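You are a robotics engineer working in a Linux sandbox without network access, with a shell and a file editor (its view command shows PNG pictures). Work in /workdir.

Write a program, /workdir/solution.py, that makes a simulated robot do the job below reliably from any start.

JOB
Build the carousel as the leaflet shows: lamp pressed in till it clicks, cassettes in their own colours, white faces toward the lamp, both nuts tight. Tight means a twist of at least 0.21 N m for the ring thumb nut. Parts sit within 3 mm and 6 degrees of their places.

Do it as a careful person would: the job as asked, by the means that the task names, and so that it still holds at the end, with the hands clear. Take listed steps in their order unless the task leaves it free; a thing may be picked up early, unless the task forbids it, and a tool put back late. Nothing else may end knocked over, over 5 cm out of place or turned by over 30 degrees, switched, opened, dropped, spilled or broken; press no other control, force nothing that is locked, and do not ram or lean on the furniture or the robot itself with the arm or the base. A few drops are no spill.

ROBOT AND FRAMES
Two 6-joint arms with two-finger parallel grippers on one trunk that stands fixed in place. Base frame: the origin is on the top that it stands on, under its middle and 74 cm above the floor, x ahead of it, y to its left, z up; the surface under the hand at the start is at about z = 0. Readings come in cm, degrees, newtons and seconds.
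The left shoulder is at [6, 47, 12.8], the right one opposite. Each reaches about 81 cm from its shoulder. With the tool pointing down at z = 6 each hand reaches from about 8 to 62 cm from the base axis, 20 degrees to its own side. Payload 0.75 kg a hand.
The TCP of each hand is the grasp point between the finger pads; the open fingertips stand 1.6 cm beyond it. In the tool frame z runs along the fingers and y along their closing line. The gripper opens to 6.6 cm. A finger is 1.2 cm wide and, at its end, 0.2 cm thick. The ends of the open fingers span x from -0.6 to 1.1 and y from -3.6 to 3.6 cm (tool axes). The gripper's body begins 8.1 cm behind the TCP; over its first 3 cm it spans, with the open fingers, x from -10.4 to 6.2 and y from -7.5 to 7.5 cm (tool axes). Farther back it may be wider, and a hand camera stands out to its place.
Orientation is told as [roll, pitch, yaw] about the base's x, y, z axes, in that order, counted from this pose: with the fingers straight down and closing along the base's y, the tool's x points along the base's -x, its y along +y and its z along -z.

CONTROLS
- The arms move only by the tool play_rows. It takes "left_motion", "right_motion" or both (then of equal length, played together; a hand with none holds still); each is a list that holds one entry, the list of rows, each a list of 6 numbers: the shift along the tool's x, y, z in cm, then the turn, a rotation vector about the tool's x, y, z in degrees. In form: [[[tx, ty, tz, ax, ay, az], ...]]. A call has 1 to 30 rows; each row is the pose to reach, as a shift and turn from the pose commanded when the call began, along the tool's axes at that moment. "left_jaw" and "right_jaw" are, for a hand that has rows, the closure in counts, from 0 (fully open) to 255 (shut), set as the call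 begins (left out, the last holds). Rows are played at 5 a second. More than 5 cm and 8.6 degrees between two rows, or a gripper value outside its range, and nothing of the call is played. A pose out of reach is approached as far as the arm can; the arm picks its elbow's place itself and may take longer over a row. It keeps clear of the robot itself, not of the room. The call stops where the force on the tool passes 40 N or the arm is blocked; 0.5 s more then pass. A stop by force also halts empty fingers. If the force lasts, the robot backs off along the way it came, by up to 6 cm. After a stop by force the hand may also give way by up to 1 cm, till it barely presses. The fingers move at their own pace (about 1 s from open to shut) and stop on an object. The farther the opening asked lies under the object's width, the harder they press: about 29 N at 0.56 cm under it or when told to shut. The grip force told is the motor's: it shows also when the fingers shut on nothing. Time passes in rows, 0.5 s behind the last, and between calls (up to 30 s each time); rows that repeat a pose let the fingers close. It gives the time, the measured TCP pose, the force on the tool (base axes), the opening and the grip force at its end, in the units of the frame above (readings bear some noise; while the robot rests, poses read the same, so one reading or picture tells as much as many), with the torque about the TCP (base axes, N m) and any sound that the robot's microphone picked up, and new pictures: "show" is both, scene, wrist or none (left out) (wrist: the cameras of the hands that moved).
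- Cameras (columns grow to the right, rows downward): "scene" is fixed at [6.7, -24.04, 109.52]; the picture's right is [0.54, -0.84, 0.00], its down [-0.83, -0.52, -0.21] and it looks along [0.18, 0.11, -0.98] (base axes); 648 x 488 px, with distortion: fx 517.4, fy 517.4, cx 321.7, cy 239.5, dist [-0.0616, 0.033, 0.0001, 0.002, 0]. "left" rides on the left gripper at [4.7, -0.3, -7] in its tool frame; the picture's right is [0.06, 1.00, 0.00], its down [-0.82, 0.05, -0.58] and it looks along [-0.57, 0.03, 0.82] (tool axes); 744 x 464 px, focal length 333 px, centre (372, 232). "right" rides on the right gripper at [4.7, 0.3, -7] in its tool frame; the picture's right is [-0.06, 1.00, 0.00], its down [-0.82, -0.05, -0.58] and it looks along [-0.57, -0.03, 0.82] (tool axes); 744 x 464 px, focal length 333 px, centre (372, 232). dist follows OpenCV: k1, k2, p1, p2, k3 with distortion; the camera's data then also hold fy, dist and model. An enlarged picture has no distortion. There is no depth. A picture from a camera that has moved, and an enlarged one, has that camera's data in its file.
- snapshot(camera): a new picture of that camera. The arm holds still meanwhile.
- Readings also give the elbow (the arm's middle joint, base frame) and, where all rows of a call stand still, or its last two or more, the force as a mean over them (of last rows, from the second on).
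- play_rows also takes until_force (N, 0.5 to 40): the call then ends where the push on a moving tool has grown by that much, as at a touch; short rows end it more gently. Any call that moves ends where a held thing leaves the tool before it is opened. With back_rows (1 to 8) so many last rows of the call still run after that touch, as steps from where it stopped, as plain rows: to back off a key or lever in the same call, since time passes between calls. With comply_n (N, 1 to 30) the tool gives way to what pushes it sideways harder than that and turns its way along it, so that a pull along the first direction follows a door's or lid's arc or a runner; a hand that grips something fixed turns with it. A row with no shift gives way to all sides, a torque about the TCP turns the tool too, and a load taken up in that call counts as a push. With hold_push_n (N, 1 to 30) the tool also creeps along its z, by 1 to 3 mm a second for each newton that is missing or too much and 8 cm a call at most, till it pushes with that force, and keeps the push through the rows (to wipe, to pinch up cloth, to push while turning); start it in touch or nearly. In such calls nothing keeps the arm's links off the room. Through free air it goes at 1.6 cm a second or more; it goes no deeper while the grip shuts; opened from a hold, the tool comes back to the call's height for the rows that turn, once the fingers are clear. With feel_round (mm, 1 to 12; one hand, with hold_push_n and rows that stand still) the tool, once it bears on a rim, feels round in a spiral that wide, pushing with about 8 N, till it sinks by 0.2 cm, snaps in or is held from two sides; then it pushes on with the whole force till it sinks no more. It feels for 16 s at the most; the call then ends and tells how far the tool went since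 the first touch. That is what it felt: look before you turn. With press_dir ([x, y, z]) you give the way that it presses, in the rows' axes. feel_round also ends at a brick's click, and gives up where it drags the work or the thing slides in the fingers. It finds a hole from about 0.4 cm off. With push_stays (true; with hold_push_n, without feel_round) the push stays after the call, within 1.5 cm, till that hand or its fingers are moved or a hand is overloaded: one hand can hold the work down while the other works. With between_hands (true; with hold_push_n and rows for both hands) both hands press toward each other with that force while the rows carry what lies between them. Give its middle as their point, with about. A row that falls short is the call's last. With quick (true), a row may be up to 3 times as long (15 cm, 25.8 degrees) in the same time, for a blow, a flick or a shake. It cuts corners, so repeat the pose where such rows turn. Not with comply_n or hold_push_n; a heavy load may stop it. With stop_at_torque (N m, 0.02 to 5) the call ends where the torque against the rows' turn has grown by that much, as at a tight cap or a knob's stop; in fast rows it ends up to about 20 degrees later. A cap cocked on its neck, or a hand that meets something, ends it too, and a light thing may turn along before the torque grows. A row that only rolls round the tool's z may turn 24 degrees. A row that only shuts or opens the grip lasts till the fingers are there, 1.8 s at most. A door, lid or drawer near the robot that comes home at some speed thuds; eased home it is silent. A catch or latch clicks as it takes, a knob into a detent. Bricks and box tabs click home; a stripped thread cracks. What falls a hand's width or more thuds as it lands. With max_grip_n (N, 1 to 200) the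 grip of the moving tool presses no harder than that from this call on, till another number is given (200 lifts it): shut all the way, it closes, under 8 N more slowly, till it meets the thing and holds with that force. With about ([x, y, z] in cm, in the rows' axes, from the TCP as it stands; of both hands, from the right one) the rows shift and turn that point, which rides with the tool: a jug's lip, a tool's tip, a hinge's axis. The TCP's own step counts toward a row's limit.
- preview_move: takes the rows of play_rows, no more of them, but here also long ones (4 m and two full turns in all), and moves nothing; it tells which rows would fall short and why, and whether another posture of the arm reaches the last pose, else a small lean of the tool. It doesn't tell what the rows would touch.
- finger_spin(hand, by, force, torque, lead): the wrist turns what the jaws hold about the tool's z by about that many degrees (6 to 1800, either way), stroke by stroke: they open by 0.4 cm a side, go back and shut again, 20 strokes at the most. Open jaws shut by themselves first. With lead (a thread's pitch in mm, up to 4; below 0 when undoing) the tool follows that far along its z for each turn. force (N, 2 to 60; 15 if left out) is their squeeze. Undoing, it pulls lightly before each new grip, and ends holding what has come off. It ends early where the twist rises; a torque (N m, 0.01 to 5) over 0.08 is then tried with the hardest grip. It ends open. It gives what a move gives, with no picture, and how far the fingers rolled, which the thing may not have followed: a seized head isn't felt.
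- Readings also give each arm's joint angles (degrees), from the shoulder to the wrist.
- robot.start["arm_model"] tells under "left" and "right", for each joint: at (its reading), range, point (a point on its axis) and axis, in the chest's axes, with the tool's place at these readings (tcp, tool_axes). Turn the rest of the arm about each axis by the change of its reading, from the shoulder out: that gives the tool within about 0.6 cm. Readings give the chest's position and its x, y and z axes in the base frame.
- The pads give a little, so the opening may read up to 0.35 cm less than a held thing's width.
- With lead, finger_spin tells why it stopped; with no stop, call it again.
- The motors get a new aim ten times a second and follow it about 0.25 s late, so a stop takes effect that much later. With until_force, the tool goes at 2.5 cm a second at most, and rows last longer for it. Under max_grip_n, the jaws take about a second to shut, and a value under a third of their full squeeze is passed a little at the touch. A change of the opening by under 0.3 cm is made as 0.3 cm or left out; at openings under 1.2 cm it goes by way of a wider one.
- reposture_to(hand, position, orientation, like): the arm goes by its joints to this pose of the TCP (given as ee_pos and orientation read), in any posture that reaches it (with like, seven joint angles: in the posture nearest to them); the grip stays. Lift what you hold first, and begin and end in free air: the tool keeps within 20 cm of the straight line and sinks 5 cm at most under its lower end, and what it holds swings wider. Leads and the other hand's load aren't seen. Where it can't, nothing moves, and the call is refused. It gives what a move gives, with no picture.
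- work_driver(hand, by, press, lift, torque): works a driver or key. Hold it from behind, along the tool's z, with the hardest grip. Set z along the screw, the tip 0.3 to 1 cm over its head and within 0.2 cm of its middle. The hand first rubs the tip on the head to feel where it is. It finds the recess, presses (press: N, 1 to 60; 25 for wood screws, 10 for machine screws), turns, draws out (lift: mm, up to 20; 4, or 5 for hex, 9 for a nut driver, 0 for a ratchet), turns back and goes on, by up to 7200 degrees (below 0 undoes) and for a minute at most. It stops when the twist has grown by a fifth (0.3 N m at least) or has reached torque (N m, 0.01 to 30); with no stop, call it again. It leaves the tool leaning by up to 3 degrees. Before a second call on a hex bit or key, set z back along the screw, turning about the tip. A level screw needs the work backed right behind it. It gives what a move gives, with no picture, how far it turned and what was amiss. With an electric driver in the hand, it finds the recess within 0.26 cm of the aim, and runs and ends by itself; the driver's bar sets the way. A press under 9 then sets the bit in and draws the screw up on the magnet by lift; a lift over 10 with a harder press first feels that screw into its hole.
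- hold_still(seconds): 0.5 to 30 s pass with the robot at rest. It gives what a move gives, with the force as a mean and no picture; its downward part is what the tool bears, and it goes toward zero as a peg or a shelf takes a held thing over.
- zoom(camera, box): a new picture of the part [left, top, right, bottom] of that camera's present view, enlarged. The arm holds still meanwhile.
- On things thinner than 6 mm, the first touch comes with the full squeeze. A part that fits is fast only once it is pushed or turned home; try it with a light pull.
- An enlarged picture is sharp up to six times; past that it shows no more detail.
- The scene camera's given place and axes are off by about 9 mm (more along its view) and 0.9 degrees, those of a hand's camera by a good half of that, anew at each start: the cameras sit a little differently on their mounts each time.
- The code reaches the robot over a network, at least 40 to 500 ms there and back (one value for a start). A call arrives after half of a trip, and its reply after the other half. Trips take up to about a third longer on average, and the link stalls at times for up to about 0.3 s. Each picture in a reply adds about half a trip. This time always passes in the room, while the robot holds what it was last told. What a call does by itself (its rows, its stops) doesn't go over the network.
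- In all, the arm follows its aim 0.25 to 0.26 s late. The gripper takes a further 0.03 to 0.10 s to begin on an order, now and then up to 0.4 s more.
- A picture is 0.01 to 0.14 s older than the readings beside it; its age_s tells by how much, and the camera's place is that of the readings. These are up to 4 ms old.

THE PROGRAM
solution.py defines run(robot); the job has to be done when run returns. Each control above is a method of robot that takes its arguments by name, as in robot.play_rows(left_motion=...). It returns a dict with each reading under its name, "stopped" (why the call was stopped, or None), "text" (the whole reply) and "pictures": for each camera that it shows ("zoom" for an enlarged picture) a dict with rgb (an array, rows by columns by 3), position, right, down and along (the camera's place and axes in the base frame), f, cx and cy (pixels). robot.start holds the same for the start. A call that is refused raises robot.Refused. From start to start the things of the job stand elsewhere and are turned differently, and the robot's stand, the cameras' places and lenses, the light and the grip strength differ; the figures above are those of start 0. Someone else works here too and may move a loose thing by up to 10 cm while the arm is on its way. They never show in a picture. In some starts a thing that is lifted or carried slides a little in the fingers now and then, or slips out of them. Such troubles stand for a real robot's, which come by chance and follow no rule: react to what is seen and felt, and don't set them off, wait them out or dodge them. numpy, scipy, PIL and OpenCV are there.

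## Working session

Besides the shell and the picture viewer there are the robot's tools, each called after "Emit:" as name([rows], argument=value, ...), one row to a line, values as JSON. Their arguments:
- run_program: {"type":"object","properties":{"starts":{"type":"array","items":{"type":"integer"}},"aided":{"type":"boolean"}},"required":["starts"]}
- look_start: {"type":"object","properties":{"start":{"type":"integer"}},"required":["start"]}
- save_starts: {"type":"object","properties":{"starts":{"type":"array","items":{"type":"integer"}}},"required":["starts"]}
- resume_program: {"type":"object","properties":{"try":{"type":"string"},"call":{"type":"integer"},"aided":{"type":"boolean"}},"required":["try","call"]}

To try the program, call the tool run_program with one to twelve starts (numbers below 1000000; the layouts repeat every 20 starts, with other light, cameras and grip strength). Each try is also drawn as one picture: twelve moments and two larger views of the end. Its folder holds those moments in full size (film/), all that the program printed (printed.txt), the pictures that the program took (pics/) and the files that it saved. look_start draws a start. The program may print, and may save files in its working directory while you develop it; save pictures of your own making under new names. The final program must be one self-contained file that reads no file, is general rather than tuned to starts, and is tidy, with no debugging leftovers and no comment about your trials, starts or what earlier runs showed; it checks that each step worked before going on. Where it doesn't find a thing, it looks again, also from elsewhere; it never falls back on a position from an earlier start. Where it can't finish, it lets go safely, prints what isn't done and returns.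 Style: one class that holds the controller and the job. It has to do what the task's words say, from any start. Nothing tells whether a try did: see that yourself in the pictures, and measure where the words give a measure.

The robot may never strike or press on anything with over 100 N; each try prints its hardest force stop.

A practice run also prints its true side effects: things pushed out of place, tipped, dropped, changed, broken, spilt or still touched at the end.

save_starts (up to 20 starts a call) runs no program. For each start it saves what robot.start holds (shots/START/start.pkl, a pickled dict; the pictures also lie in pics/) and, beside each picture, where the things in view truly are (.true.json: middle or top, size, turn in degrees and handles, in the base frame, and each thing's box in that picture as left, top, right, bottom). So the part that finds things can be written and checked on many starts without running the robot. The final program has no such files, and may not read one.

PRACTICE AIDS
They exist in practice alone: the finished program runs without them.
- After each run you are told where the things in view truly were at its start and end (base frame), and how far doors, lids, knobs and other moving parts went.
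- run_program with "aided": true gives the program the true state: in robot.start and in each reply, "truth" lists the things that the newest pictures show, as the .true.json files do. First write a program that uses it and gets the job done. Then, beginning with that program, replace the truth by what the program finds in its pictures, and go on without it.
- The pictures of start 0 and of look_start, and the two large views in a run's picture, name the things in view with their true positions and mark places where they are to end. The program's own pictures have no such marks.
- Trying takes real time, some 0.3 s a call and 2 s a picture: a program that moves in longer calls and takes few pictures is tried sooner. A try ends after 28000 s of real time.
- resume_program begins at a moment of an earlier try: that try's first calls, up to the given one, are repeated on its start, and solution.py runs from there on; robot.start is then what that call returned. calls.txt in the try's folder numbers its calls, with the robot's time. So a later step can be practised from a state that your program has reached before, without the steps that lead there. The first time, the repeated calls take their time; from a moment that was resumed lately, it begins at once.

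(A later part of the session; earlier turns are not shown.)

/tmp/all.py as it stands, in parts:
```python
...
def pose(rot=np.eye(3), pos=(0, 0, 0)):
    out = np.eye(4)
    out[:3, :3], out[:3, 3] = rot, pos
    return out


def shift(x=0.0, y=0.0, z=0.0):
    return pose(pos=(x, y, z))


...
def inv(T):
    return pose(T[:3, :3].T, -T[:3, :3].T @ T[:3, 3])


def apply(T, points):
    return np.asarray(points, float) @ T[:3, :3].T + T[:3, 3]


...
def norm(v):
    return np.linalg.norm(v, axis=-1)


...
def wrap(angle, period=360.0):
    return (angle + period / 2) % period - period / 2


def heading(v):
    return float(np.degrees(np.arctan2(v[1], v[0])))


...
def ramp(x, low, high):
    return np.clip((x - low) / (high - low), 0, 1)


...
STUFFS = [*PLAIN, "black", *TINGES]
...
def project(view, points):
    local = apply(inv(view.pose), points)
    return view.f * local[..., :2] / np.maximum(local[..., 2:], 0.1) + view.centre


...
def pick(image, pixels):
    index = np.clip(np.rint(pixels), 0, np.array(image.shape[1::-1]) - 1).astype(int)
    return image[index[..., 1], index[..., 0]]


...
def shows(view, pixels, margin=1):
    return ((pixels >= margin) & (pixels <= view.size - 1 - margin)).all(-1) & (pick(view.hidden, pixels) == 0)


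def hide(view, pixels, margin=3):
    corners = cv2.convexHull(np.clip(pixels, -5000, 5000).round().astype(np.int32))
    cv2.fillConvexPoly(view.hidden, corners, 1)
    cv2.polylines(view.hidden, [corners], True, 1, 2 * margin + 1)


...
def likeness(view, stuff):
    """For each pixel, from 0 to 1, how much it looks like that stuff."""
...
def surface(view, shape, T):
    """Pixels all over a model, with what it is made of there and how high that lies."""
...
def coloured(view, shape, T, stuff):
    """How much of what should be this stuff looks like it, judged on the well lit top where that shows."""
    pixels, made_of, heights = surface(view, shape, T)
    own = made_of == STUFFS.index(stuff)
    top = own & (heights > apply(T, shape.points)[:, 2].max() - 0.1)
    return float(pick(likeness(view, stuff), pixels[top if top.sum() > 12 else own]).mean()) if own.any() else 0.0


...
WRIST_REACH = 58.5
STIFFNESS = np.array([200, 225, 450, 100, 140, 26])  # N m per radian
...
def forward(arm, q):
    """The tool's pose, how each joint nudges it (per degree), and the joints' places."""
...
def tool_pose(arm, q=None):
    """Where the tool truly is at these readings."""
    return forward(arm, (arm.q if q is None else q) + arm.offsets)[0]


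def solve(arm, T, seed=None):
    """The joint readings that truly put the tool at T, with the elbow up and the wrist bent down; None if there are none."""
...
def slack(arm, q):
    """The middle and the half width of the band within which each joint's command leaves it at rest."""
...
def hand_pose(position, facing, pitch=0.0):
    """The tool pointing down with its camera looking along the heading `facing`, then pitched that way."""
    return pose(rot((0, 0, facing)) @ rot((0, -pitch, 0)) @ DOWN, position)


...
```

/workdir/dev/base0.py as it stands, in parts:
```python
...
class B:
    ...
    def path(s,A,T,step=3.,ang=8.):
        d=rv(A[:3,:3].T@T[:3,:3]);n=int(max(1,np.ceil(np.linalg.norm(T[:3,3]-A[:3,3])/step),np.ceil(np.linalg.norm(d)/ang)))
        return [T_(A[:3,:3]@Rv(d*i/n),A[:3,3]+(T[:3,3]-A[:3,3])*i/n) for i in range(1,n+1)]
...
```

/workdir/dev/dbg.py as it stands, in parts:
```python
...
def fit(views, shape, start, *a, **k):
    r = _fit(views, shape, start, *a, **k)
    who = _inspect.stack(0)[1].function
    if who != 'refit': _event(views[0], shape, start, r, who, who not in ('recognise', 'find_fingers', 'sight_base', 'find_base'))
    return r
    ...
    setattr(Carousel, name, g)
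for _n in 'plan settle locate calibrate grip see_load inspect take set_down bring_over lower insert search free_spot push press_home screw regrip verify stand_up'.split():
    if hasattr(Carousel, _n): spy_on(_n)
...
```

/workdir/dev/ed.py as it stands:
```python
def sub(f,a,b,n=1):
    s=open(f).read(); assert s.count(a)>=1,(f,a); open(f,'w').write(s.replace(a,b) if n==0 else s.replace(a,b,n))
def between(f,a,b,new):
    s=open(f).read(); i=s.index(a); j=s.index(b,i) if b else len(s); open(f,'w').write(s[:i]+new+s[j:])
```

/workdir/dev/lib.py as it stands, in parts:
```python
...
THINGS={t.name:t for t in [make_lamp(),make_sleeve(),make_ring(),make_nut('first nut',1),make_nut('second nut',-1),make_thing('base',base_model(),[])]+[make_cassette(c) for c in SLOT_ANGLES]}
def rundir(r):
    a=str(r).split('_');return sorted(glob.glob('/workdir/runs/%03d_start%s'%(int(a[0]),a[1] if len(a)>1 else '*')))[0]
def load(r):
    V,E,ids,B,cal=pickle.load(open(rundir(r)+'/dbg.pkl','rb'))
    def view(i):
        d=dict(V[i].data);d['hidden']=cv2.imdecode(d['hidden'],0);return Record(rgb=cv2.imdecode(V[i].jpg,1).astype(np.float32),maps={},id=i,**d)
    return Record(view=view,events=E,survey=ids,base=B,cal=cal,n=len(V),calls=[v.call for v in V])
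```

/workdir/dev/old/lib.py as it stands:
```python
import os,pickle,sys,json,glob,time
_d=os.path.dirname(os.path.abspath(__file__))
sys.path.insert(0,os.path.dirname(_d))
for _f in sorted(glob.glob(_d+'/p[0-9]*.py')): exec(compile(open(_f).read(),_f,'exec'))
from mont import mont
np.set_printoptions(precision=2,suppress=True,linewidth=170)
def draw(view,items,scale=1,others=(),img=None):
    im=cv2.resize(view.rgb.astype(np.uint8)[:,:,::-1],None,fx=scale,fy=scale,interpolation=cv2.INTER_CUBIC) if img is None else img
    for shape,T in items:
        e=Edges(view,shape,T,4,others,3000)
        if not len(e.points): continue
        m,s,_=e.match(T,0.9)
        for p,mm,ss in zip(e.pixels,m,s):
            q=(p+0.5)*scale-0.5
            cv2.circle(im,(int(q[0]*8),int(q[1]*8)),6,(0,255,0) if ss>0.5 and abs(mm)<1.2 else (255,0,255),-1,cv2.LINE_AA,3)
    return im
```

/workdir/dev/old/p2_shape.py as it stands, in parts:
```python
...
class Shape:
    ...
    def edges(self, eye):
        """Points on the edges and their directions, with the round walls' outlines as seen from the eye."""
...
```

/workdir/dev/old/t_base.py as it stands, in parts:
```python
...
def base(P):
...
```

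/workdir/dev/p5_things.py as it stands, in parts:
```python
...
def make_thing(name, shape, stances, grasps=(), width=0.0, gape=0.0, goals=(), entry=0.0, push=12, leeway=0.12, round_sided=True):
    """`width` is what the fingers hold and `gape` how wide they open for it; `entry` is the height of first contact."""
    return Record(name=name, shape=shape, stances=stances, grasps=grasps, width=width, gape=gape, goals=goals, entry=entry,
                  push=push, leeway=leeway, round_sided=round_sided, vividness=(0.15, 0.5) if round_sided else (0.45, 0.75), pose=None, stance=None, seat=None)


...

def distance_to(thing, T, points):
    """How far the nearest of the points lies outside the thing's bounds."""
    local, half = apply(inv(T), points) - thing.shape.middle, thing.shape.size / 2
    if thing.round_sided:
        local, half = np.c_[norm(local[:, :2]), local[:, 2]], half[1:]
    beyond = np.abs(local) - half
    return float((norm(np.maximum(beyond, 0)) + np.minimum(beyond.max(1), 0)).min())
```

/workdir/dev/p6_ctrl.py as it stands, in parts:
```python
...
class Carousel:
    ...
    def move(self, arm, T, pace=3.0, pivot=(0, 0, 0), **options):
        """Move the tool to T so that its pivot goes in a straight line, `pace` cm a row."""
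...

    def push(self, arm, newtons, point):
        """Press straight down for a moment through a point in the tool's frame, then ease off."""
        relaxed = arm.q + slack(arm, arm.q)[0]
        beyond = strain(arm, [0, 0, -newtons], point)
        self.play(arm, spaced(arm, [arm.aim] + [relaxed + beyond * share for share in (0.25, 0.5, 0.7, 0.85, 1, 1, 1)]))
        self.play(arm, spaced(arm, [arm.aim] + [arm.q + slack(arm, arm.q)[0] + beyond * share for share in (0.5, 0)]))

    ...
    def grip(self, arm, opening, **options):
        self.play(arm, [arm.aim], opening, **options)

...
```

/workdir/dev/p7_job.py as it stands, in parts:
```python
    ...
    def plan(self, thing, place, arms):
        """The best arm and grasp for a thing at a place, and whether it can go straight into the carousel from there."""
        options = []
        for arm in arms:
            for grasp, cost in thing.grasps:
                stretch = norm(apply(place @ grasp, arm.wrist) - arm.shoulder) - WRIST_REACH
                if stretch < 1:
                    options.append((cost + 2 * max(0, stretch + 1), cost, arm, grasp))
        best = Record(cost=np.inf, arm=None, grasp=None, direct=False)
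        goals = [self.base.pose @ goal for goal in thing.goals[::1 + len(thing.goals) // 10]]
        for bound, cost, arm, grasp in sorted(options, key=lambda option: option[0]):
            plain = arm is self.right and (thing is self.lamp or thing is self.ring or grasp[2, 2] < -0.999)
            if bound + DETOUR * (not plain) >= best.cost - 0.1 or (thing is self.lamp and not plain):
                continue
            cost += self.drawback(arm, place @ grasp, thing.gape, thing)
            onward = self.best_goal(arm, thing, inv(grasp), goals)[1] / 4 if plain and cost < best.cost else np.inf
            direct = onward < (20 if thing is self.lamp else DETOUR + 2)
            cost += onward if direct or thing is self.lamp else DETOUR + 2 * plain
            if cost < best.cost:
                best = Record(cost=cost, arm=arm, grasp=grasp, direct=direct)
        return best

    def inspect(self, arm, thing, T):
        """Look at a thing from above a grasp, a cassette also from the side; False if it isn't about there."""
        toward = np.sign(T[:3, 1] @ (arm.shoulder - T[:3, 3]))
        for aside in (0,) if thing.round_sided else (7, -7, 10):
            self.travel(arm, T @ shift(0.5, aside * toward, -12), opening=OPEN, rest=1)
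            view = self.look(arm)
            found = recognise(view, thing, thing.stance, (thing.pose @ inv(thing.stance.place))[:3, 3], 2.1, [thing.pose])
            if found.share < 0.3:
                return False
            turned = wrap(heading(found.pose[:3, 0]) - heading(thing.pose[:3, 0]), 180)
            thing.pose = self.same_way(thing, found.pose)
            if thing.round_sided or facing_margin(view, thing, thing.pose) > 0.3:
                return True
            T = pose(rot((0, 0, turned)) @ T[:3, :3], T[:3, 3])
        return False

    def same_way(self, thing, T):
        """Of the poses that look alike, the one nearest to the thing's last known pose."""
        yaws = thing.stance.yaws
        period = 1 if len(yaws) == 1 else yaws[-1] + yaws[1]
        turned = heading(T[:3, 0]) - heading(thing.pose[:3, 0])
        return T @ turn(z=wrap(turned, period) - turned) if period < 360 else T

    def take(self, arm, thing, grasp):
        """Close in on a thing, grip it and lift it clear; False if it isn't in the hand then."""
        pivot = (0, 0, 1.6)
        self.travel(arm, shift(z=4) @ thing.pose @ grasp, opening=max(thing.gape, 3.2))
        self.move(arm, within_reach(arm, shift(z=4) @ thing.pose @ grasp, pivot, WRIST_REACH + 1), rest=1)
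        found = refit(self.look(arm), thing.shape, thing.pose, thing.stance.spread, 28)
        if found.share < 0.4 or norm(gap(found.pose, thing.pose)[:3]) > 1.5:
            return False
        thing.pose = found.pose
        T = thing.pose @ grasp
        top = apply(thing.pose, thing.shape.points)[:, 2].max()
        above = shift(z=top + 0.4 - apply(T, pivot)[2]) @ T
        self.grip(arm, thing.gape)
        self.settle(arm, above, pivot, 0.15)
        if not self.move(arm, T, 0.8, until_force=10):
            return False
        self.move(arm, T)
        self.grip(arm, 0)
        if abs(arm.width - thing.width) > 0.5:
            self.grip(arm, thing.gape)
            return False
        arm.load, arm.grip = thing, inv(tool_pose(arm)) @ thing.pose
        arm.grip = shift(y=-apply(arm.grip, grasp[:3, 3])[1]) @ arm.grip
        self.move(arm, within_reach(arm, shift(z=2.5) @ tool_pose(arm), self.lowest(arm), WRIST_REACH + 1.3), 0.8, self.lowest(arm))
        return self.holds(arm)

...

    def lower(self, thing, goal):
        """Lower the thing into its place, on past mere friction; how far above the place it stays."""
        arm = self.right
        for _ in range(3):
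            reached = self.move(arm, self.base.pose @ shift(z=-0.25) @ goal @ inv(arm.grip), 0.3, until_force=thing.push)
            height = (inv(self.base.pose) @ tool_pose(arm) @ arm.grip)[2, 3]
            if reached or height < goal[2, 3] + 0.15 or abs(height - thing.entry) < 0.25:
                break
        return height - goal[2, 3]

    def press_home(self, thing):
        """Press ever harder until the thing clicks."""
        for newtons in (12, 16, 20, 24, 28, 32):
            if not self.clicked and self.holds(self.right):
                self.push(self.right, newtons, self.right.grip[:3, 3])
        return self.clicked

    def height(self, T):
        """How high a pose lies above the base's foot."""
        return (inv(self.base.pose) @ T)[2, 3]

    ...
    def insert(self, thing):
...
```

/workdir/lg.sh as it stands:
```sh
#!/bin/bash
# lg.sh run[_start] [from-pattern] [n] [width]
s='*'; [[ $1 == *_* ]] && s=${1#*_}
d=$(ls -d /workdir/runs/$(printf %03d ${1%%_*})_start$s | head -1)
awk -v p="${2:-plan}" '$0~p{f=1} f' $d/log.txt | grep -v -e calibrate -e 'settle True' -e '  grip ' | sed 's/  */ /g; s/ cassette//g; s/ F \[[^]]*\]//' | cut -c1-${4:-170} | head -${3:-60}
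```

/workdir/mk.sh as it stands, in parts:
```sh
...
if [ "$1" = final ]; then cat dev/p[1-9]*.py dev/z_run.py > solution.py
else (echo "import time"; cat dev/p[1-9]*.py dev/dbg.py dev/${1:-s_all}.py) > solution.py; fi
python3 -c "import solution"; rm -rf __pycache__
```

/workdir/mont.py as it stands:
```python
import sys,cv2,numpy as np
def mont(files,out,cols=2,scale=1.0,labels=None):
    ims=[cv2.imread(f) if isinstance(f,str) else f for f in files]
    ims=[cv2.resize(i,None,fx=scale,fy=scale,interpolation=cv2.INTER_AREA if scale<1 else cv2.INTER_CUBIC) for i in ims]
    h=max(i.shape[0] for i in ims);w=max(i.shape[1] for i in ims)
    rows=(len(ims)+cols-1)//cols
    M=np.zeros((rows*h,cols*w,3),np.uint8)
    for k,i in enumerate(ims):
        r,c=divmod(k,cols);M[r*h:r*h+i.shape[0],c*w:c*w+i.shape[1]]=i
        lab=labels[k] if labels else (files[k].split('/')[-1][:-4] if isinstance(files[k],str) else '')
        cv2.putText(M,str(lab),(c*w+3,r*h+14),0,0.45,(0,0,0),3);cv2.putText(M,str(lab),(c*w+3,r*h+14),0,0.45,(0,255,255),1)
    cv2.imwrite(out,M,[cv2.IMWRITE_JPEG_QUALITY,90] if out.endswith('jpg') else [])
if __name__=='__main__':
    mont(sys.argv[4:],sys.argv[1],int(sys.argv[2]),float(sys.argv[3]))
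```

```bash
cd /workdir && cat dev/t6.py; python3 dev/t6.py 23_3 340 345; python3 dev/t6.py 23_3 355 358;  python3 dev/t6.py 23_3 377 381; python3 dev/t6.py 23_3 499 501
```

```text
from lib import *
TR,A=pickle.load(open(rundir(sys.argv[1])+'/trace.pkl','rb'));A={a.name:a for a in A}
X=[];Y=[]
for c,n,ok,aim,q,F,Tq in TR:
    a=A[n];T,J,_=forward(a,q)
    tau=J.T@np.r_[np.degrees(F)/100,Tq]
    if ok: X.append(np.radians(aim-q-slack(a,q)[0]));Y.append(tau)
    if len(sys.argv)>2 and int(sys.argv[2])<=c<=int(sys.argv[3]): print(c,ok,'e',aim-q,'F',F,'T',Tq,'p',tool_pose(a,q)[:3,3],'%.1f'%(180-lean(tool_pose(a,q))))
X,Y=np.array(X),np.array(Y)
for j in range(6): print(j,np.polyfit(X[:,j],Y[:,j],1),'%.2f'%np.corrcoef(X[:,j],Y[:,j])[0,1])
340 True e [-0.08 -0.79 -0.07  0.02 -0.21 -0.06] F [-0.6  0.7  2.4] T [-0.11  0.1   0.  ] p [37.82 -3.22 13.77] 0.6
341 True e [ 0.39 -3.41  1.42 -0.2  -1.12  0.52] F [11.1 14.6  4.3] T [-0.1   0.18 -0.01] p [38.04 -3.24 13.37] 0.2
342 True e [ 0.01 -3.33 -0.74  0.04  0.39  0.06] F [13.8 16.8  2.5] T [-0.11  0.18  0.04] p [37.66 -3.19 12.07] 0.5
343 True e [-0.25 -3.3  -0.    0.05 -0.4  -0.38] F [ 2.3  4.5 -2.5] T [-0.09  0.12 -0.01] p [37.74 -3.14 12.71] 0.2
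344 False e [ 0.   -1.85 -0.4   0.   -0.03  0.  ] F [ 8.8 12.6  2.8] T [-0.17  0.16 -0.01] p [37.81 -3.06 12.09] 0.3
345 True e [-0.   -1.37 -3.38  0.18  1.86 -0.05] F [-0.6 -0.7 -5.5] T [ 0.14 -0.16  0.  ] p [37.66 -3.36 17.72] 4.4
0 [-10.79  -0.  ] -0.18
1 [-29.95   0.01] -0.36
2 [-117.49   -0.18] -0.56
3 [-0.05 -0.01] -0.00
4 [22.63 -0.17] 0.10
5 [-1.08 -0.  ] -0.20
355 True e [-0.   -0.46 -1.66  0.16  0.53  0.03] F [-10.2 -13.6  -4.7] T [ 0.12 -0.16 -0.01] p [37.67 -3.35 12.84] 0.3
356 True e [-0.08 -0.85 -0.16  0.02 -0.51 -0.08] F [-2.8 -4.2  1. ] T [-0.13  0.17  0.04] p [37.8  -3.05 13.01] 0.3
357 True e [-0.24 -3.   -0.13 -0.04 -0.31 -0.23] F [10.8 16.2  3.4] T [-0.14  0.18 -0.03] p [37.68 -3.24 12.43] 0.2
358 False e [ 0.   -1.85 -0.4   0.   -0.03  0.  ] F [2.8 3.5 0. ] T [-0.06  0.09 -0.02] p [37.77 -3.36  9.57] 0.5
0 [-10.79  -0.  ] -0.18
1 [-29.95   0.01] -0.36
2 [-117.49   -0.18] -0.56
3 [-0.05 -0.01] -0.00
4 [22.63 -0.17] 0.10
5 [-1.08 -0.  ] -0.20
377 True e [ 0.31 -3.08  0.61 -0.38 -0.85  0.51] F [10.5 13.9  4.3] T [-0.15  0.16  0.01] p [37.84 -3.3  13.23] 0.2
378 True e [ 0.21 -3.   -0.08 -0.12 -0.04 -0.01] F [7.4 9.1 1.7] T [-0.07  0.12  0.02] p [37.87 -3.25 12.69] 0.1
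379 True e [ 0.14 -1.84 -0.78  0.04  0.42 -0.21] F [6.3 9.5 3.9] T [-0.11  0.16 -0.02] p [37.79 -3.28 12.06] 0.2
380 True e [-0.04 -1.01 -0.16  0.12 -0.06 -0.23] F [-2.5 -5.8  0.6] T [ 0.15 -0.09  0.02] p [37.74 -3.23  9.32] 0.3
381 True e [ 0.01 -3.35 -0.49  0.01 -0.03 -0.21] F [-0.5 -0.1 -5.5] T [ 0.2  -0.05 -0.04] p [37.77 -3.21  9.56] 0.3
0 [-10.79  -0.  ] -0.18
1 [-29.95   0.01] -0.36
2 [-117.49   -0.18] -0.56
3 [-0.05 -0.01] -0.00
4 [22.63 -0.17] 0.10
5 [-1.08 -0.  ] -0.20
499 True e [-0.   -2.13  0.14 -0.15 -0.29 -0.04] F [ 6.1 -8.8 -1.9] T [ 0.12  0.15 -0.01] p [28.02 15.    4.69] 0.6
500 True e [-0.06 -0.29  0.11  0.01 -0.4   0.05] F [ 1.2 -0.6  4.9] T [ 0.15  0.14 -0.02] p [28.07 15.1   4.42] 0.3
501 False e [ 0.   -1.16 -0.4   0.   -0.06  0.  ] F [-0.8  1.   0.1] T [-0.17 -0.3  -0.09] p [28.07 15.08  3.55] 0.6
0 [-10.79  -0.  ] -0.18
1 [-29.95   0.01] -0.36
2 [-117.49   -0.18] -0.56
3 [-0.05 -0.01] -0.00
4 [22.63 -0.17] 0.10
5 [-1.08 -0.  ] -0.20
```

```bash
cd /workdir && cat > dev/t9.py <<'E'
from lib import *
R=load('23_3');TR,A=pickle.load(open(rundir('23_3')+'/trace.pkl','rb'));a=A[1]
def friction(arm,q):
    slope=forward(arm,q)[1];tau=np.radians(slack(arm,q)[1])*STIFFNESS
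    F=np.linalg.inv(slope.T)[:3]*tau*np.radians(100)
    return max(norm(F[:,1]+s*F[:,2]) for s in(-1,1)),F[:,1],F[:,2]
for out in(25,35,42,48,52,54,56):
    for z in (3,13):
        q=solve(a,hand_pose(a.shoulder*[1,1,0]+[out,0,z],0))
        if q is not None: print(out,z,*friction(a,q))
v=R.view(78);e=[e for e in R.events if e[0]==78 and e[2]=='inspect'][-1];T=v.pose@inv(e[6])@e[4];nut=THINGS['first nut']
edge=likeness(v,'edge').copy()
c=np.zeros(edge.shape,np.uint8);cv2.fillConvexPoly(c,cv2.convexHull(project(v,apply(T,nut.shape.points)).astype(np.int32)),1);edge[cv2.dilate(c,np.ones((7,7)))>0]=0
for f in range(0,180,18):
    G=T@shift(z=2.05)@hand_pose((0,0,0),f)
    pts=np.array([[x,s*y,z] for s in(-1,1) for x in np.arange(-.6,1.2,.2) for y in np.arange(1.6,3.0,.15) for z in(1.6,.9,.2)])
    print(int(wrap(heading(-G[:3,0]))),'%.3f'%pick(edge,project(v,apply(G,pts))).mean(),end='; ')
print(heading(-v.tool[:3,0]))
cv2.imwrite('v/a.jpg',np.c_[v.rgb[:260,200:520].mean(2),edge[:260,200:520]*255].astype(np.uint8))
E
rm -f v/a.jpg; python3 dev/t9.py
```

```text
25 3 20.962883254030274 [ 8.65  0.   -7.95] [-12.08  -0.01  -4.89]
25 13 21.142395390104664 [ 9.8   0.01 -3.57] [-10.73  -0.01  -8.63]
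35 3 23.449261316882392 [ 9.21  0.01 -7.09] [-14.04  -0.01  -4.06]
35 13 24.580103899296223 [10.64  0.01 -3.64] [-13.58  -0.01  -7.8 ]
42 3 26.928596487314554 [10.61  0.01 -6.5 ] [-16.2   -0.01  -3.89]
42 13 29.105038115158273 [12.25  0.01 -3.19] [-16.48  -0.01  -7.88]
48 3 32.48481760607469 [12.96  0.01 -5.88] [-19.48  -0.01  -4.1 ]
48 13 36.885850848079045 [15.23  0.01 -2.23] [-21.07  -0.01  -8.81]
52 3 39.59292234293883 [15.94  0.01 -5.27] [-23.64  -0.01  -4.59]
52 13 48.76570163492811 [19.81  0.01 -0.72] [-27.91  -0.02 -10.78]
54 3 45.76805408487061 [18.5   0.01 -4.8 ] [-27.26  -0.02  -5.09]
54 13 62.17563194164207 [24.93  0.01  1.01] [-35.59  -0.02 -13.23]
56 3 56.47268281519202 [22.89  0.01 -4.04] [-33.55  -0.02  -6.04]
56 13 103.18151012971761 [40.41  0.02  6.32] [-59.04  -0.03 -21.16]
80 0.129; 98 0.217; 116 0.251; 134 0.174; 152 0.050; 170 0.000; -171 0.000; -153 0.060; -135 0.060; -117 0.086; -69.27664765063793
```

View /workdir/v/a.jpg

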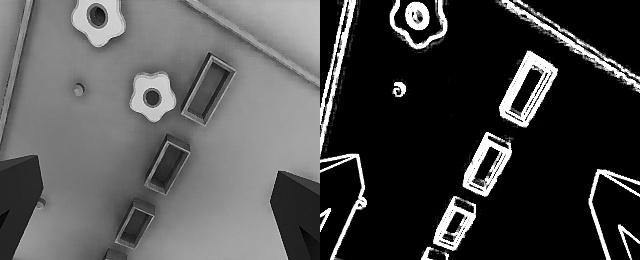

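```bash
cd /workdir && python3 - <<'E'
import sys; sys.path.insert(0,'dev')
from ed import *
f='dev/p6_ctrl.py'
sub(f,"    def push(self, arm",'''    def descend(self, arm, T, pace, newtons):
        """Go down to T, on past the joints' friction but not past an obstacle; how far above T the tool stays."""
        newtons += 2.5 * np.clip(norm(apply(T, arm.wrist) - arm.shoulder) - 52, 0, 5)
        above = tool_pose(arm)[2, 3] - T[2, 3] + 0.5
        while not self.move(arm, T, pace, until_force=newtons):
            before, above = above, tool_pose(arm)[2, 3] - T[2, 3]
            if above > before - 0.2 or above < 0.3:
                return above
        return 0.0

    def push(self, arm''')
f='dev/p5_things.py'
sub(f,"def distance_to(",'''def clutter(view, thing, T):
    """The share of the place where the fingers come down, for the tool pose T, that is crossed by other things' edges."""
    points = apply(T, [[x, side * (thing.width / 2 + y), z] for side in (-1, 1) for x in np.arange(-0.6, 1.2, 0.2)
                       for y in np.arange(0.15, 1.5, 0.15) for z in (1.6, 0.9, 0.2)])
    own = Record(hidden=np.zeros_like(view.hidden))
    hide(own, project(view, apply(thing.pose, thing.shape.points)))
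    pixels = project(view, points)
    return float(np.mean(pick(likeness(view, "edge"), pixels) * shows(view, pixels) * (pick(own.hidden, pixels) == 0)))


def distance_to(''')
sub(f,"pose=None, stance=None, seat=None)","pose=None, stance=None, seat=None,\n                  view=None, failed=[])")
f='dev/p7_job.py'
sub(f,"""                stretch = norm(apply(place @ grasp, arm.wrist) - arm.shoulder) - WRIST_REACH
                if stretch < 1:
""","""                T = place @ grasp
                stretch = norm(apply(T, arm.wrist) - arm.shoulder) - WRIST_REACH
                if stretch < 1:
                    cost += sum(2 * ramp(abs(T[:3, 1] @ tried[:3, 1]), 0.7, 0.95) for tried in thing.failed)
                    if T[2, 3] < 4 and thing.view is not None and thing is not self.ring and place is thing.pose:
                        cost += 30 * clutter(thing.view, thing, T)
""")
sub(f,"            thing.pose = self.same_way(thing, found.pose)\n","            thing.pose, thing.view = self.same_way(thing, found.pose), view\n")
sub(f,"""        if not self.move(arm, T, 0.8, until_force=10):
            return False
""","""        if self.descend(arm, T, 0.8, 10) > 0.5:
            thing.failed.append(T)
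            return False
""")
sub(f,"""            self.grip(arm, thing.gape)
            return False
        arm.load, arm.grip""","""            self.grip(arm, thing.gape)
            thing.failed.append(T)
            return False
        thing.view, thing.failed = None, []
        arm.load, arm.grip""")
between(f,"    def lower(self, thing, goal):","    def press_home",'''    def lower(self, thing, goal):
        """Lower the thing into its place; how far above the place it stays."""
        arm = self.right
        self.descend(arm, self.base.pose @ shift(z=-0.25) @ goal @ inv(arm.grip), 0.3, thing.push)
        return self.height(tool_pose(arm) @ arm.grip) - goal[2, 3]

''')
sub('dev/dbg.py',"bring_over lower","bring_over lower descend")
E
./mk.sh; rm -rf runs/0[01]*/pics runs/0[01]*/film
```

```text
(no output)
```

Emit:
run_program(starts=[2,4,5,6,7])

```text
start 2: the program ran to its end; ended at 830 s after 586 calls; force stops 0; side effects: none; picture: runs/024_start2/film.png
truly, at the start (base frame, cm): carousel base middle [26.1, -25.5, 7.2], turned -10.0 degrees; red strip cassette middle [22.3, 5.8, 5.5], turned 73.0 degrees; orange strip cassette middle [44.8, -56.0, 5.5], turned -90.0 degrees; yellow strip cassette middle [36.9, 7.2, 5.5], turned -165.0 degrees; green strip cassette middle [44.8, -44.0, 5.5], turned -90.0 degrees; teal strip cassette middle [44.8, -62.0, 5.5], turned -90.0 degrees; blue strip cassette middle [35.6, -7.6, 5.5], turned -105.0 degrees; purple strip cassette middle [47.3, -49.6, 5.5], turned -81.0 degrees; brown strip cassette middle [29.1, 3.1, 5.5], turned 42.0 degrees; filter sleeve middle [22.5, -0.6, 6.1], turned -8.0 degrees; carousel top ring middle [29.8, -55.6, 2.4], turned 12.0 degrees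; arc lamp middle [42.8, -4.6, 5.7], turned -90.0 degrees; ring thumb nut middle [27.2, 8.8, 1.4], turned -15.0 degrees; ring thumb nut middle [27.6, -8.1, 1.4], turned 174.0 degrees; lamp tray middle [34.3, 1.3, 1.1], turned -90.0 degrees; light carousel leaflet middle [61.1, -24.3, 13.3], turned -91.0 degrees
truly, at the end (base frame, cm): carousel base middle [26.1, -25.6, 7.2], turned -10.0 degrees; red strip cassette middle [19.3, -28.9, 7.0], turned 116.0 degrees; orange strip cassette middle [22.6, -32.2, 7.0], turned 152.0 degrees; yellow strip cassette middle [27.2, -33.1, 7.0], turned -172.0 degrees; green strip cassette middle [31.4, -31.0, 7.0], turned -136.0 degrees; teal strip cassette middle [33.0, -22.2, 7.0], turned -65.0 degrees; blue strip cassette middle [29.7, -18.9, 7.0], turned -28.0 degrees; purple strip cassette middle [25.2, -18.1, 7.0], turned 7.0 degrees; brown strip cassette middle [20.9, -20.0, 7.0], turned 44.0 degrees; filter sleeve middle [26.2, -25.6, 7.6], turned -18.0 degrees; carousel top ring middle [26.2, -25.5, 13.4], turned 170.0 degrees; arc lamp middle [26.1, -25.6, 7.2], turned -85.0 degrees; ring thumb nut middle [18.6, -24.2, 13.8], turned 138.0 degrees; ring thumb nut middle [33.6, -26.9, 13.8], turned 34.0 degrees; ring tray middle [35.0, -53.0, 1.1], turned -90.0 degrees; teal test t-shirt middle [50.0, 30.6, 2.8], its own corners (two of the hem, then the upper outer ends) [[56.3, 28.8, 0.2], [53.4, 37.5, 0.2], [50.4, 40.2, 0.1], [54.4, 22.4, 0.1]], the middle of its top edge [40.0, 32.7, 0.2], 20% lying open

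start 4: the program ran to its end; ended at 1377 s after 761 calls; force stops 0; side effects: none; picture: runs/024_start4/film.png
truly, at the start (base frame, cm): carousel base middle [36.6, -20.7, 7.2], turned -172.0 degrees; red strip cassette middle [37.5, 10.7, 5.5], turned 117.0 degrees; orange strip cassette middle [44.8, -51.0, 5.5], turned -90.0 degrees; yellow strip cassette middle [24.2, 17.4, 5.5], turned -168.0 degrees; green strip cassette middle [47.9, -44.3, 5.5], turned 95.0 degrees; teal strip cassette middle [44.8, -57.0, 5.5], turned -90.0 degrees; blue strip cassette middle [28.7, 17.2, 5.5], turned 81.0 degrees; purple strip cassette middle [44.8, -45.0, 5.5], turned -90.0 degrees; brown strip cassette middle [25.1, 4.3, 5.5], turned 39.0 degrees; filter sleeve middle [44.2, 11.7, 6.1], turned -90.0 degrees; carousel top ring middle [30.5, -48.0, 2.5], turned -90.0 degrees; arc lamp middle [44.2, 0.7, 5.7], turned -90.0 degrees; ring thumb nut middle [30.7, 8.9, 1.4], turned 171.0 degrees; ring thumb nut middle [26.0, -1.7, 1.4], turned 134.0 degrees; lamp tray middle [35.7, 6.7, 1.1], turned -90.0 degrees; black dosing tube middle [53.2, -63.1, 0.3]
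truly, at the end (base frame, cm): carousel base middle [36.6, -20.6, 7.2], turned -172.0 degrees; red strip cassette middle [42.0, -15.4, 7.0], turned -45.0 degrees; orange strip cassette middle [37.8, -13.2, 7.0], turned -10.0 degrees; yellow strip cassette middle [33.2, -13.9, 7.0], turned 27.0 degrees; green strip cassette middle [29.9, -17.2, 7.0], turned 63.0 degrees; teal strip cassette middle [31.2, -26.0, 7.0], turned 135.0 degrees; blue strip cassette middle [35.3, -28.2, 7.0], turned 171.0 degrees; purple strip cassette middle [40.0, -27.4, 7.0], turned -153.0 degrees; brown strip cassette middle [43.4, -24.2, 7.0], turned -117.0 degrees; filter sleeve middle [36.6, -20.6, 7.6], turned -158.0 degrees; carousel top ring middle [36.7, -20.5, 13.4], turned 8.0 degrees; arc lamp middle [36.6, -20.6, 7.2], turned -97.0 degrees; ring thumb nut middle [44.1, -19.5, 13.8], turned -93.0 degrees; ring thumb nut middle [29.1, -21.8, 13.8], turned 89.0 degrees; ring tray middle [35.0, -48.0, 1.1], turned -90.0 degrees; teal test t-shirt middle [50.0, 35.6, 2.8], its own corners (two of the hem, then the upper outer ends) [[56.3, 33.8, 0.2], [53.4, 42.5, 0.2], [50.4, 45.2, 0.1], [54.4, 27.4, 0.1]], the middle of its top edge [40.0, 37.7, 0.2], 20% lying open

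start 5: the program ran to its end; ended at 1022 s after 654 calls; force stops 0; side effects: none; picture: runs/024_start5/film.png
truly, at the start (base frame, cm): carousel base middle [27.6, -21.6, 7.2], turned -83.0 degrees; red strip cassette middle [36.4, 1.5, 5.5], turned -35.0 degrees; orange strip cassette middle [44.8, -51.0, 5.5], turned -90.0 degrees; yellow strip cassette middle [38.6, -4.6, 5.5], turned -103.0 degrees; green strip cassette middle [44.8, -39.0, 5.5], turned -90.0 degrees; teal strip cassette middle [44.8, -57.0, 5.5], turned -90.0 degrees; blue strip cassette middle [28.9, 7.6, 5.5], turned -86.0 degrees; purple strip cassette middle [44.8, -45.0, 5.5], turned -90.0 degrees; brown strip cassette middle [24.8, 17.2, 5.5], turned -157.0 degrees; filter sleeve middle [42.3, 11.4, 6.1], turned -88.0 degrees; carousel top ring middle [31.3, -59.4, 2.2], turned -161.0 degrees; arc lamp middle [42.7, 0.4, 5.7], turned -88.0 degrees; ring thumb nut middle [33.7, 13.3, 1.4], turned 49.0 degrees; ring thumb nut middle [23.9, 6.8, 1.4], turned -121.0 degrees; lamp tray middle [34.0, 6.1, 1.1], turned -88.0 degrees; light carousel leaflet middle [62.8, -17.2, 13.3], turned -89.0 degrees
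truly, at the end (base frame, cm): carousel base middle [27.6, -21.6, 7.2], turned -83.0 degrees; red strip cassette middle [22.4, -16.1, 7.0], turned 43.0 degrees; orange strip cassette middle [20.2, -20.2, 7.0], turned 79.0 degrees; yellow strip cassette middle [20.7, -24.9, 7.0], turned 115.0 degrees; green strip cassette middle [23.9, -28.3, 7.0], turned 151.0 degrees; teal strip cassette middle [32.8, -27.1, 7.0], turned -137.0 degrees; blue strip cassette middle [35.1, -23.1, 7.0], turned -101.0 degrees; purple strip cassette middle [34.5, -18.4, 7.0], turned -65.0 degrees; brown strip cassette middle [31.3, -14.9, 7.0], turned -29.0 degrees; filter sleeve middle [27.6, -21.6, 7.6], turned -141.0 degrees; carousel top ring middle [27.7, -21.6, 13.4], turned -83.0 degrees; arc lamp middle [27.6, -21.6, 7.2], turned -80.0 degrees; ring thumb nut middle [26.7, -14.1, 13.8], turned -75.0 degrees; ring thumb nut middle [28.6, -29.2, 13.8], turned 56.0 degrees; ring tray middle [34.9, -48.0, 1.1], turned -90.0 degrees; teal test t-shirt middle [50.0, 35.6, 2.8], its own corners (two of the hem, then the upper outer ends) [[56.3, 33.8, 0.2], [53.4, 42.5, 0.2], [50.4, 45.2, 0.1], [54.4, 27.4, 0.1]], the middle of its top edge [40.0, 37.7, 0.2], 20% lying open

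start 6: the program ran to its end; ended at 968 s after 670 calls; force stops 0; side effects: none; picture: runs/024_start6/film.png
truly, at the start (base frame, cm): carousel base middle [32.0, -21.6, 7.2], turned -86.0 degrees; red strip cassette middle [33.1, 15.3, 5.5], turned 72.0 degrees; orange strip cassette middle [44.8, -51.0, 5.5], turned -90.0 degrees; yellow strip cassette middle [28.2, 9.7, 5.5], turned -123.0 degrees; green strip cassette middle [47.2, -40.8, 5.5], turned -112.0 degrees; teal strip cassette middle [44.8, -57.0, 5.5], turned -90.0 degrees; blue strip cassette middle [36.6, -2.0, 5.5], turned -78.0 degrees; purple strip cassette middle [49.2, -33.8, 5.0], turned 160.0 degrees; brown strip cassette middle [33.5, 1.9, 5.5], turned 170.0 degrees; filter sleeve middle [43.8, 13.1, 6.1], turned 173.0 degrees; carousel top ring middle [33.4, -60.7, 2.3], turned 3.0 degrees; arc lamp middle [40.9, -1.4, 5.7], turned -90.0 degrees; ring thumb nut middle [35.3, 6.4, 1.4], turned 110.0 degrees; ring thumb nut middle [24.9, 4.0, 1.4], turned -12.0 degrees; lamp tray middle [32.4, 4.6, 1.1], turned -90.0 degrees; light carousel leaflet middle [62.0, -21.0, 13.3], turned -90.0 degrees
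truly, at the end (base frame, cm): carousel base middle [32.1, -21.7, 7.2], turned -86.0 degrees; red strip cassette middle [27.2, -15.8, 7.0], turned 40.0 degrees; orange strip cassette middle [24.7, -19.9, 7.0], turned 76.0 degrees; yellow strip cassette middle [25.0, -24.5, 7.0], turned 112.0 degrees; green strip cassette middle [28.1, -28.1, 7.0], turned 148.0 degrees; teal strip cassette middle [36.9, -27.5, 7.0], turned -140.0 degrees; blue strip cassette middle [39.4, -23.6, 7.0], turned -104.0 degrees; purple strip cassette middle [39.1, -18.8, 7.0], turned -68.0 degrees; brown strip cassette middle [36.2, -15.2, 7.0], turned -32.0 degrees; filter sleeve middle [32.1, -21.8, 7.6], turned 117.0 degrees; carousel top ring middle [32.1, -21.7, 13.4], turned 94.0 degrees; arc lamp middle [32.1, -21.7, 7.2], turned -86.0 degrees; ring thumb nut middle [31.6, -14.1, 13.8], turned -64.0 degrees; ring thumb nut middle [32.6, -29.3, 13.8], turned -73.0 degrees; ring tray middle [35.0, -48.0, 1.1], turned -90.0 degrees; teal test t-shirt middle [50.0, 35.6, 2.8], its own corners (two of the hem, then the upper outer ends) [[56.3, 33.8, 0.2], [53.4, 42.5, 0.2], [50.4, 45.2, 0.1], [54.4, 27.4, 0.1]], the middle of its top edge [40.0, 37.7, 0.2], 20% lying open

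start 7: the program ran to its end; ended at 1318 s after 675 calls; force stops 0; side effects: none; picture: runs/024_start7/film.png
truly, at the start (base frame, cm): carousel base middle [22.3, -20.5, 7.2], turned -10.0 degrees; red strip cassette middle [36.8, -2.6, 5.5], turned 95.0 degrees; orange strip cassette middle [44.8, -51.0, 5.5], turned -90.0 degrees; yellow strip cassette middle [28.9, 16.4, 5.5], turned 173.0 degrees; green strip cassette middle [44.8, -39.0, 5.5], turned -90.0 degrees; teal strip cassette middle [44.8, -57.0, 5.5], turned -90.0 degrees; blue strip cassette middle [38.7, 15.9, 5.5], turned 141.0 degrees; purple strip cassette middle [44.8, -45.0, 5.5], turned -90.0 degrees; brown strip cassette middle [23.7, 16.4, 5.5], turned -85.0 degrees; filter sleeve middle [39.8, 6.6, 6.1], turned -163.0 degrees; carousel top ring middle [33.5, -44.8, 2.2], turned 87.0 degrees; arc lamp middle [43.5, 0.0, 5.7], turned -90.0 degrees; ring thumb nut middle [29.9, -2.5, 1.4], turned -172.0 degrees; ring thumb nut middle [22.8, 6.2, 1.4], turned -13.0 degrees; lamp tray middle [35.0, 6.0, 1.1], turned -90.0 degrees; light carousel leaflet middle [61.2, -18.6, 13.3], turned -90.0 degrees
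truly, at the end (base frame, cm): carousel base middle [22.3, -20.5, 7.2], turned -10.0 degrees; red strip cassette middle [15.6, -23.9, 7.0], turned 116.0 degrees; orange strip cassette middle [18.8, -27.3, 7.0], turned 152.0 degrees; yellow strip cassette middle [23.4, -28.0, 7.0], turned -172.0 degrees; green strip cassette middle [27.6, -26.0, 7.0], turned -136.0 degrees; teal strip cassette middle [29.2, -17.2, 7.0], turned -65.0 degrees; blue strip cassette middle [26.0, -13.8, 7.0], turned -29.0 degrees; brown strip cassette middle [17.1, -15.0, 7.0], turned 44.0 degrees; filter sleeve middle [22.4, -20.6, 7.6], turned 157.0 degrees; carousel top ring middle [22.4, -20.5, 13.4], turned 170.0 degrees; arc lamp middle [22.3, -20.5, 7.2], turned -70.0 degrees; ring thumb nut middle [29.8, -21.9, 13.8], turned 81.0 degrees; ring thumb nut middle [14.9, -19.2, 13.8], turned 35.0 degrees; ring tray middle [35.0, -48.0, 1.1], turned -90.0 degrees; teal test t-shirt middle [50.0, 35.6, 2.8], its own corners (two of the hem, then the upper outer ends) [[56.3, 33.8, 0.2], [53.4, 42.5, 0.2], [50.4, 45.2, 0.1], [54.4, 27.4, 0.1]], the middle of its top edge [40.0, 37.7, 0.2], 20% lying open; black coupling middle [51.5, -47.3, 0.9], turned 148.0 degrees
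```

```bash
cd /workdir; python3 an.py 24 16; ls runs/024_start7/film | tr '\n' ' '
```

```text
== 024_start2  586 830.4 real 449.95 MB 640 1
   77 fit inspect v23 brown 0.41 [-0.2 -0.4 -0.0 -0.4 -0.1 1.3]
== 024_start4  761 1377.0 real 667.34 MB 674 17
   79 fit inspect v23 brown 0.22 [0.1 -0.3 0.2 -0.1 0.3 3.1]
   79 inspect right brown False
   96 search brown None
   98 fit inspect v31 brown 0.23 [0.2 0.2 0.3 -0.1 -0.1 -0.3]
   98 inspect right brown False
   115 search brown None
   117 fit inspect v39 brown 0.27 [0.2 0.2 0.2 -0.2 0.1 -0.1]
   117 inspect right brown False
   134 search brown None
   136 fit inspect v47 brown 0.27 [0.2 0.1 0.2 -0.1 -0.1 -0.4]
   136 inspect right brown False
   153 search brown None
   155 fit inspect v55 brown 0.27 [0.2 0.2 0.2 -0.3 0.1 -0.4]
   155 inspect right brown False
   172 search brown None
   174 fit inspect v63 brown 0.33 [0.2 0.2 0.3 -0.2 -0.1 -0.9]
== 024_start5  654 1022.2 real 520.57 MB 642 3
   74 fit inspect v23 brown 0.40 [-0.9 -0.7 0.5 0.5 -0.1 107.7]
   187 fit inspect v37 blue 0.36 [-0.1 0.1 0.0 0.0 0.1 0.2]
   299 fit inspect v53 orange 0.44 [-0.0 0.1 0.0 0.2 0.1 1.5]
== 024_start6  670 967.8 real 513.26 MB 641 2
   80 fit inspect v23 brown 0.42 [-0.3 -0.1 0.1 0.1 0.1 -0.2]
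   82 fit inspect v24 brown 0.40 [-0.1 -0.0 0.2 -0.2 0.3 0.0]
== 024_start7  675 1317.5 real 625.66 MB 671 10
   188 fit inspect v37 blue 0.27 [-0.1 -0.1 -0.3 -0.1 0.2 -179.8]
   188 inspect right blue False
   205 search blue None
   207 fit inspect v45 blue 0.34 [0.2 -0.1 0.4 -0.4 -1.1 1.7]
   209 fit inspect v46 blue 0.41 [0.0 0.1 -0.0 -0.1 -0.2 0.4]
   480 fit take v85 first nut 0.08 [0.1 -0.0 0.2 -0.0 -0.0 2.5]
   480 take right first nut False
   483 fit inspect v86 first nut 0.00 [0.4 0.0 0.0 -0.0 0.0 -6.0]
   483 inspect right first nut False
   500 search first nut None
00_0s.png 01_41s.png 02_92s.png 03_143s.png 04_233s.png 05_327s.png 06_477s.png 07_661s.png 08_818s.png 09_936s.png 10_1155s.png 11_1318s.png 
```

```bash
cd /workdir && ./lg.sh 24_7 'insert top ring' 12 120 | tail -10; rm -f v/a.jpg; python3 - <<'E'
import sys; sys.path.insert(0,'dev')
from lib import *
ims=[]
for r,i,n in (('24_4',23,'brown cassette'),('24_7',37,'blue cassette'),('24_5',37,'blue cassette'),('24_7',84,'first nut'),('24_7',85,'first nut'),('24_7',86,'first nut')):
    R=load(r);v=R.view(i);e=[e for e in R.events if e[0]==i and e[1]==n and e[2] in('inspect','take')][-1];T=v.pose@inv(e[6])@e[4];t=THINGS[n]
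    if 'cass' in n:
        px,mo,h=surface(v,t.shape,T);own=mo==STUFFS.index(n.split()[0]);top=own&(h>h.max()-.1);likeness(v,'white');H=[pick(x,px) for x in v.maps['hsv']]
        print(r,fit([v],t.shape,T,[.1]*6,3).share,coloured(v,t.shape,T,n.split()[0]),top.sum(),'top',[round(float(np.median(x[top])),2) for x in H],'side',[round(float(np.median(x[own&~top])),2) for x in H],v.tint)
    ims.append(v.rgb[:330,120:620].astype(np.uint8)[:,:,::-1])
cv2.imwrite('v/a.jpg',cv2.resize(np.vstack([np.hstack(ims[:3]),np.hstack(ims[3:])]),None,fx=.72,fy=.72,interpolation=cv2.INTER_AREA))
E
```

```text
 475 916.7 plan first nut right True 0.01 grasp [0. 0. 2.05] tilt 0.00
 477 919.2 fit inspect v84 first nut 0.64 [ 0.03 -0.1 0.39 0.07 0.08 -1.45]
 477 919.2 inspect right first nut True
 477 919.2 plan first nut right True 0.45 grasp [0. 0. 2.05] tilt 0.00
 480 924.7 fit take v85 first nut 0.08 [ 0.06 -0.03 0.25 -0. -0.01 2.52]
 480 924.7 take right first nut False
 480 924.7 plan first nut right True 0.45 grasp [0. 0. 2.05] tilt 0.00
 483 929.3 fit inspect v86 first nut 0.00 [ 0.39 0.03 0.01 -0. 0. -6.01]
 483 929.3 inspect right first nut False
 500 964.1 locate first nut [26.31 1.65 0.28] 27.57 0.02
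24_4 0.45021855170471814 0.5946571826934814 395 top [16.68, 0.3, 0.51] side [14.57, 0.12, 0.41] [1.   1.01 0.99]
24_7 0.2654206629838898 0.8446469306945801 368 top [229.81, 0.53, 0.77] side [234.85, 0.24, 0.45] [0.99 1.01 1.01]
24_5 0.36994730344335164 0.9157660603523254 322 top [228.64, 0.57, 0.74] side [230.38, 0.32, 0.39] [0.95 1.   1.05]
```

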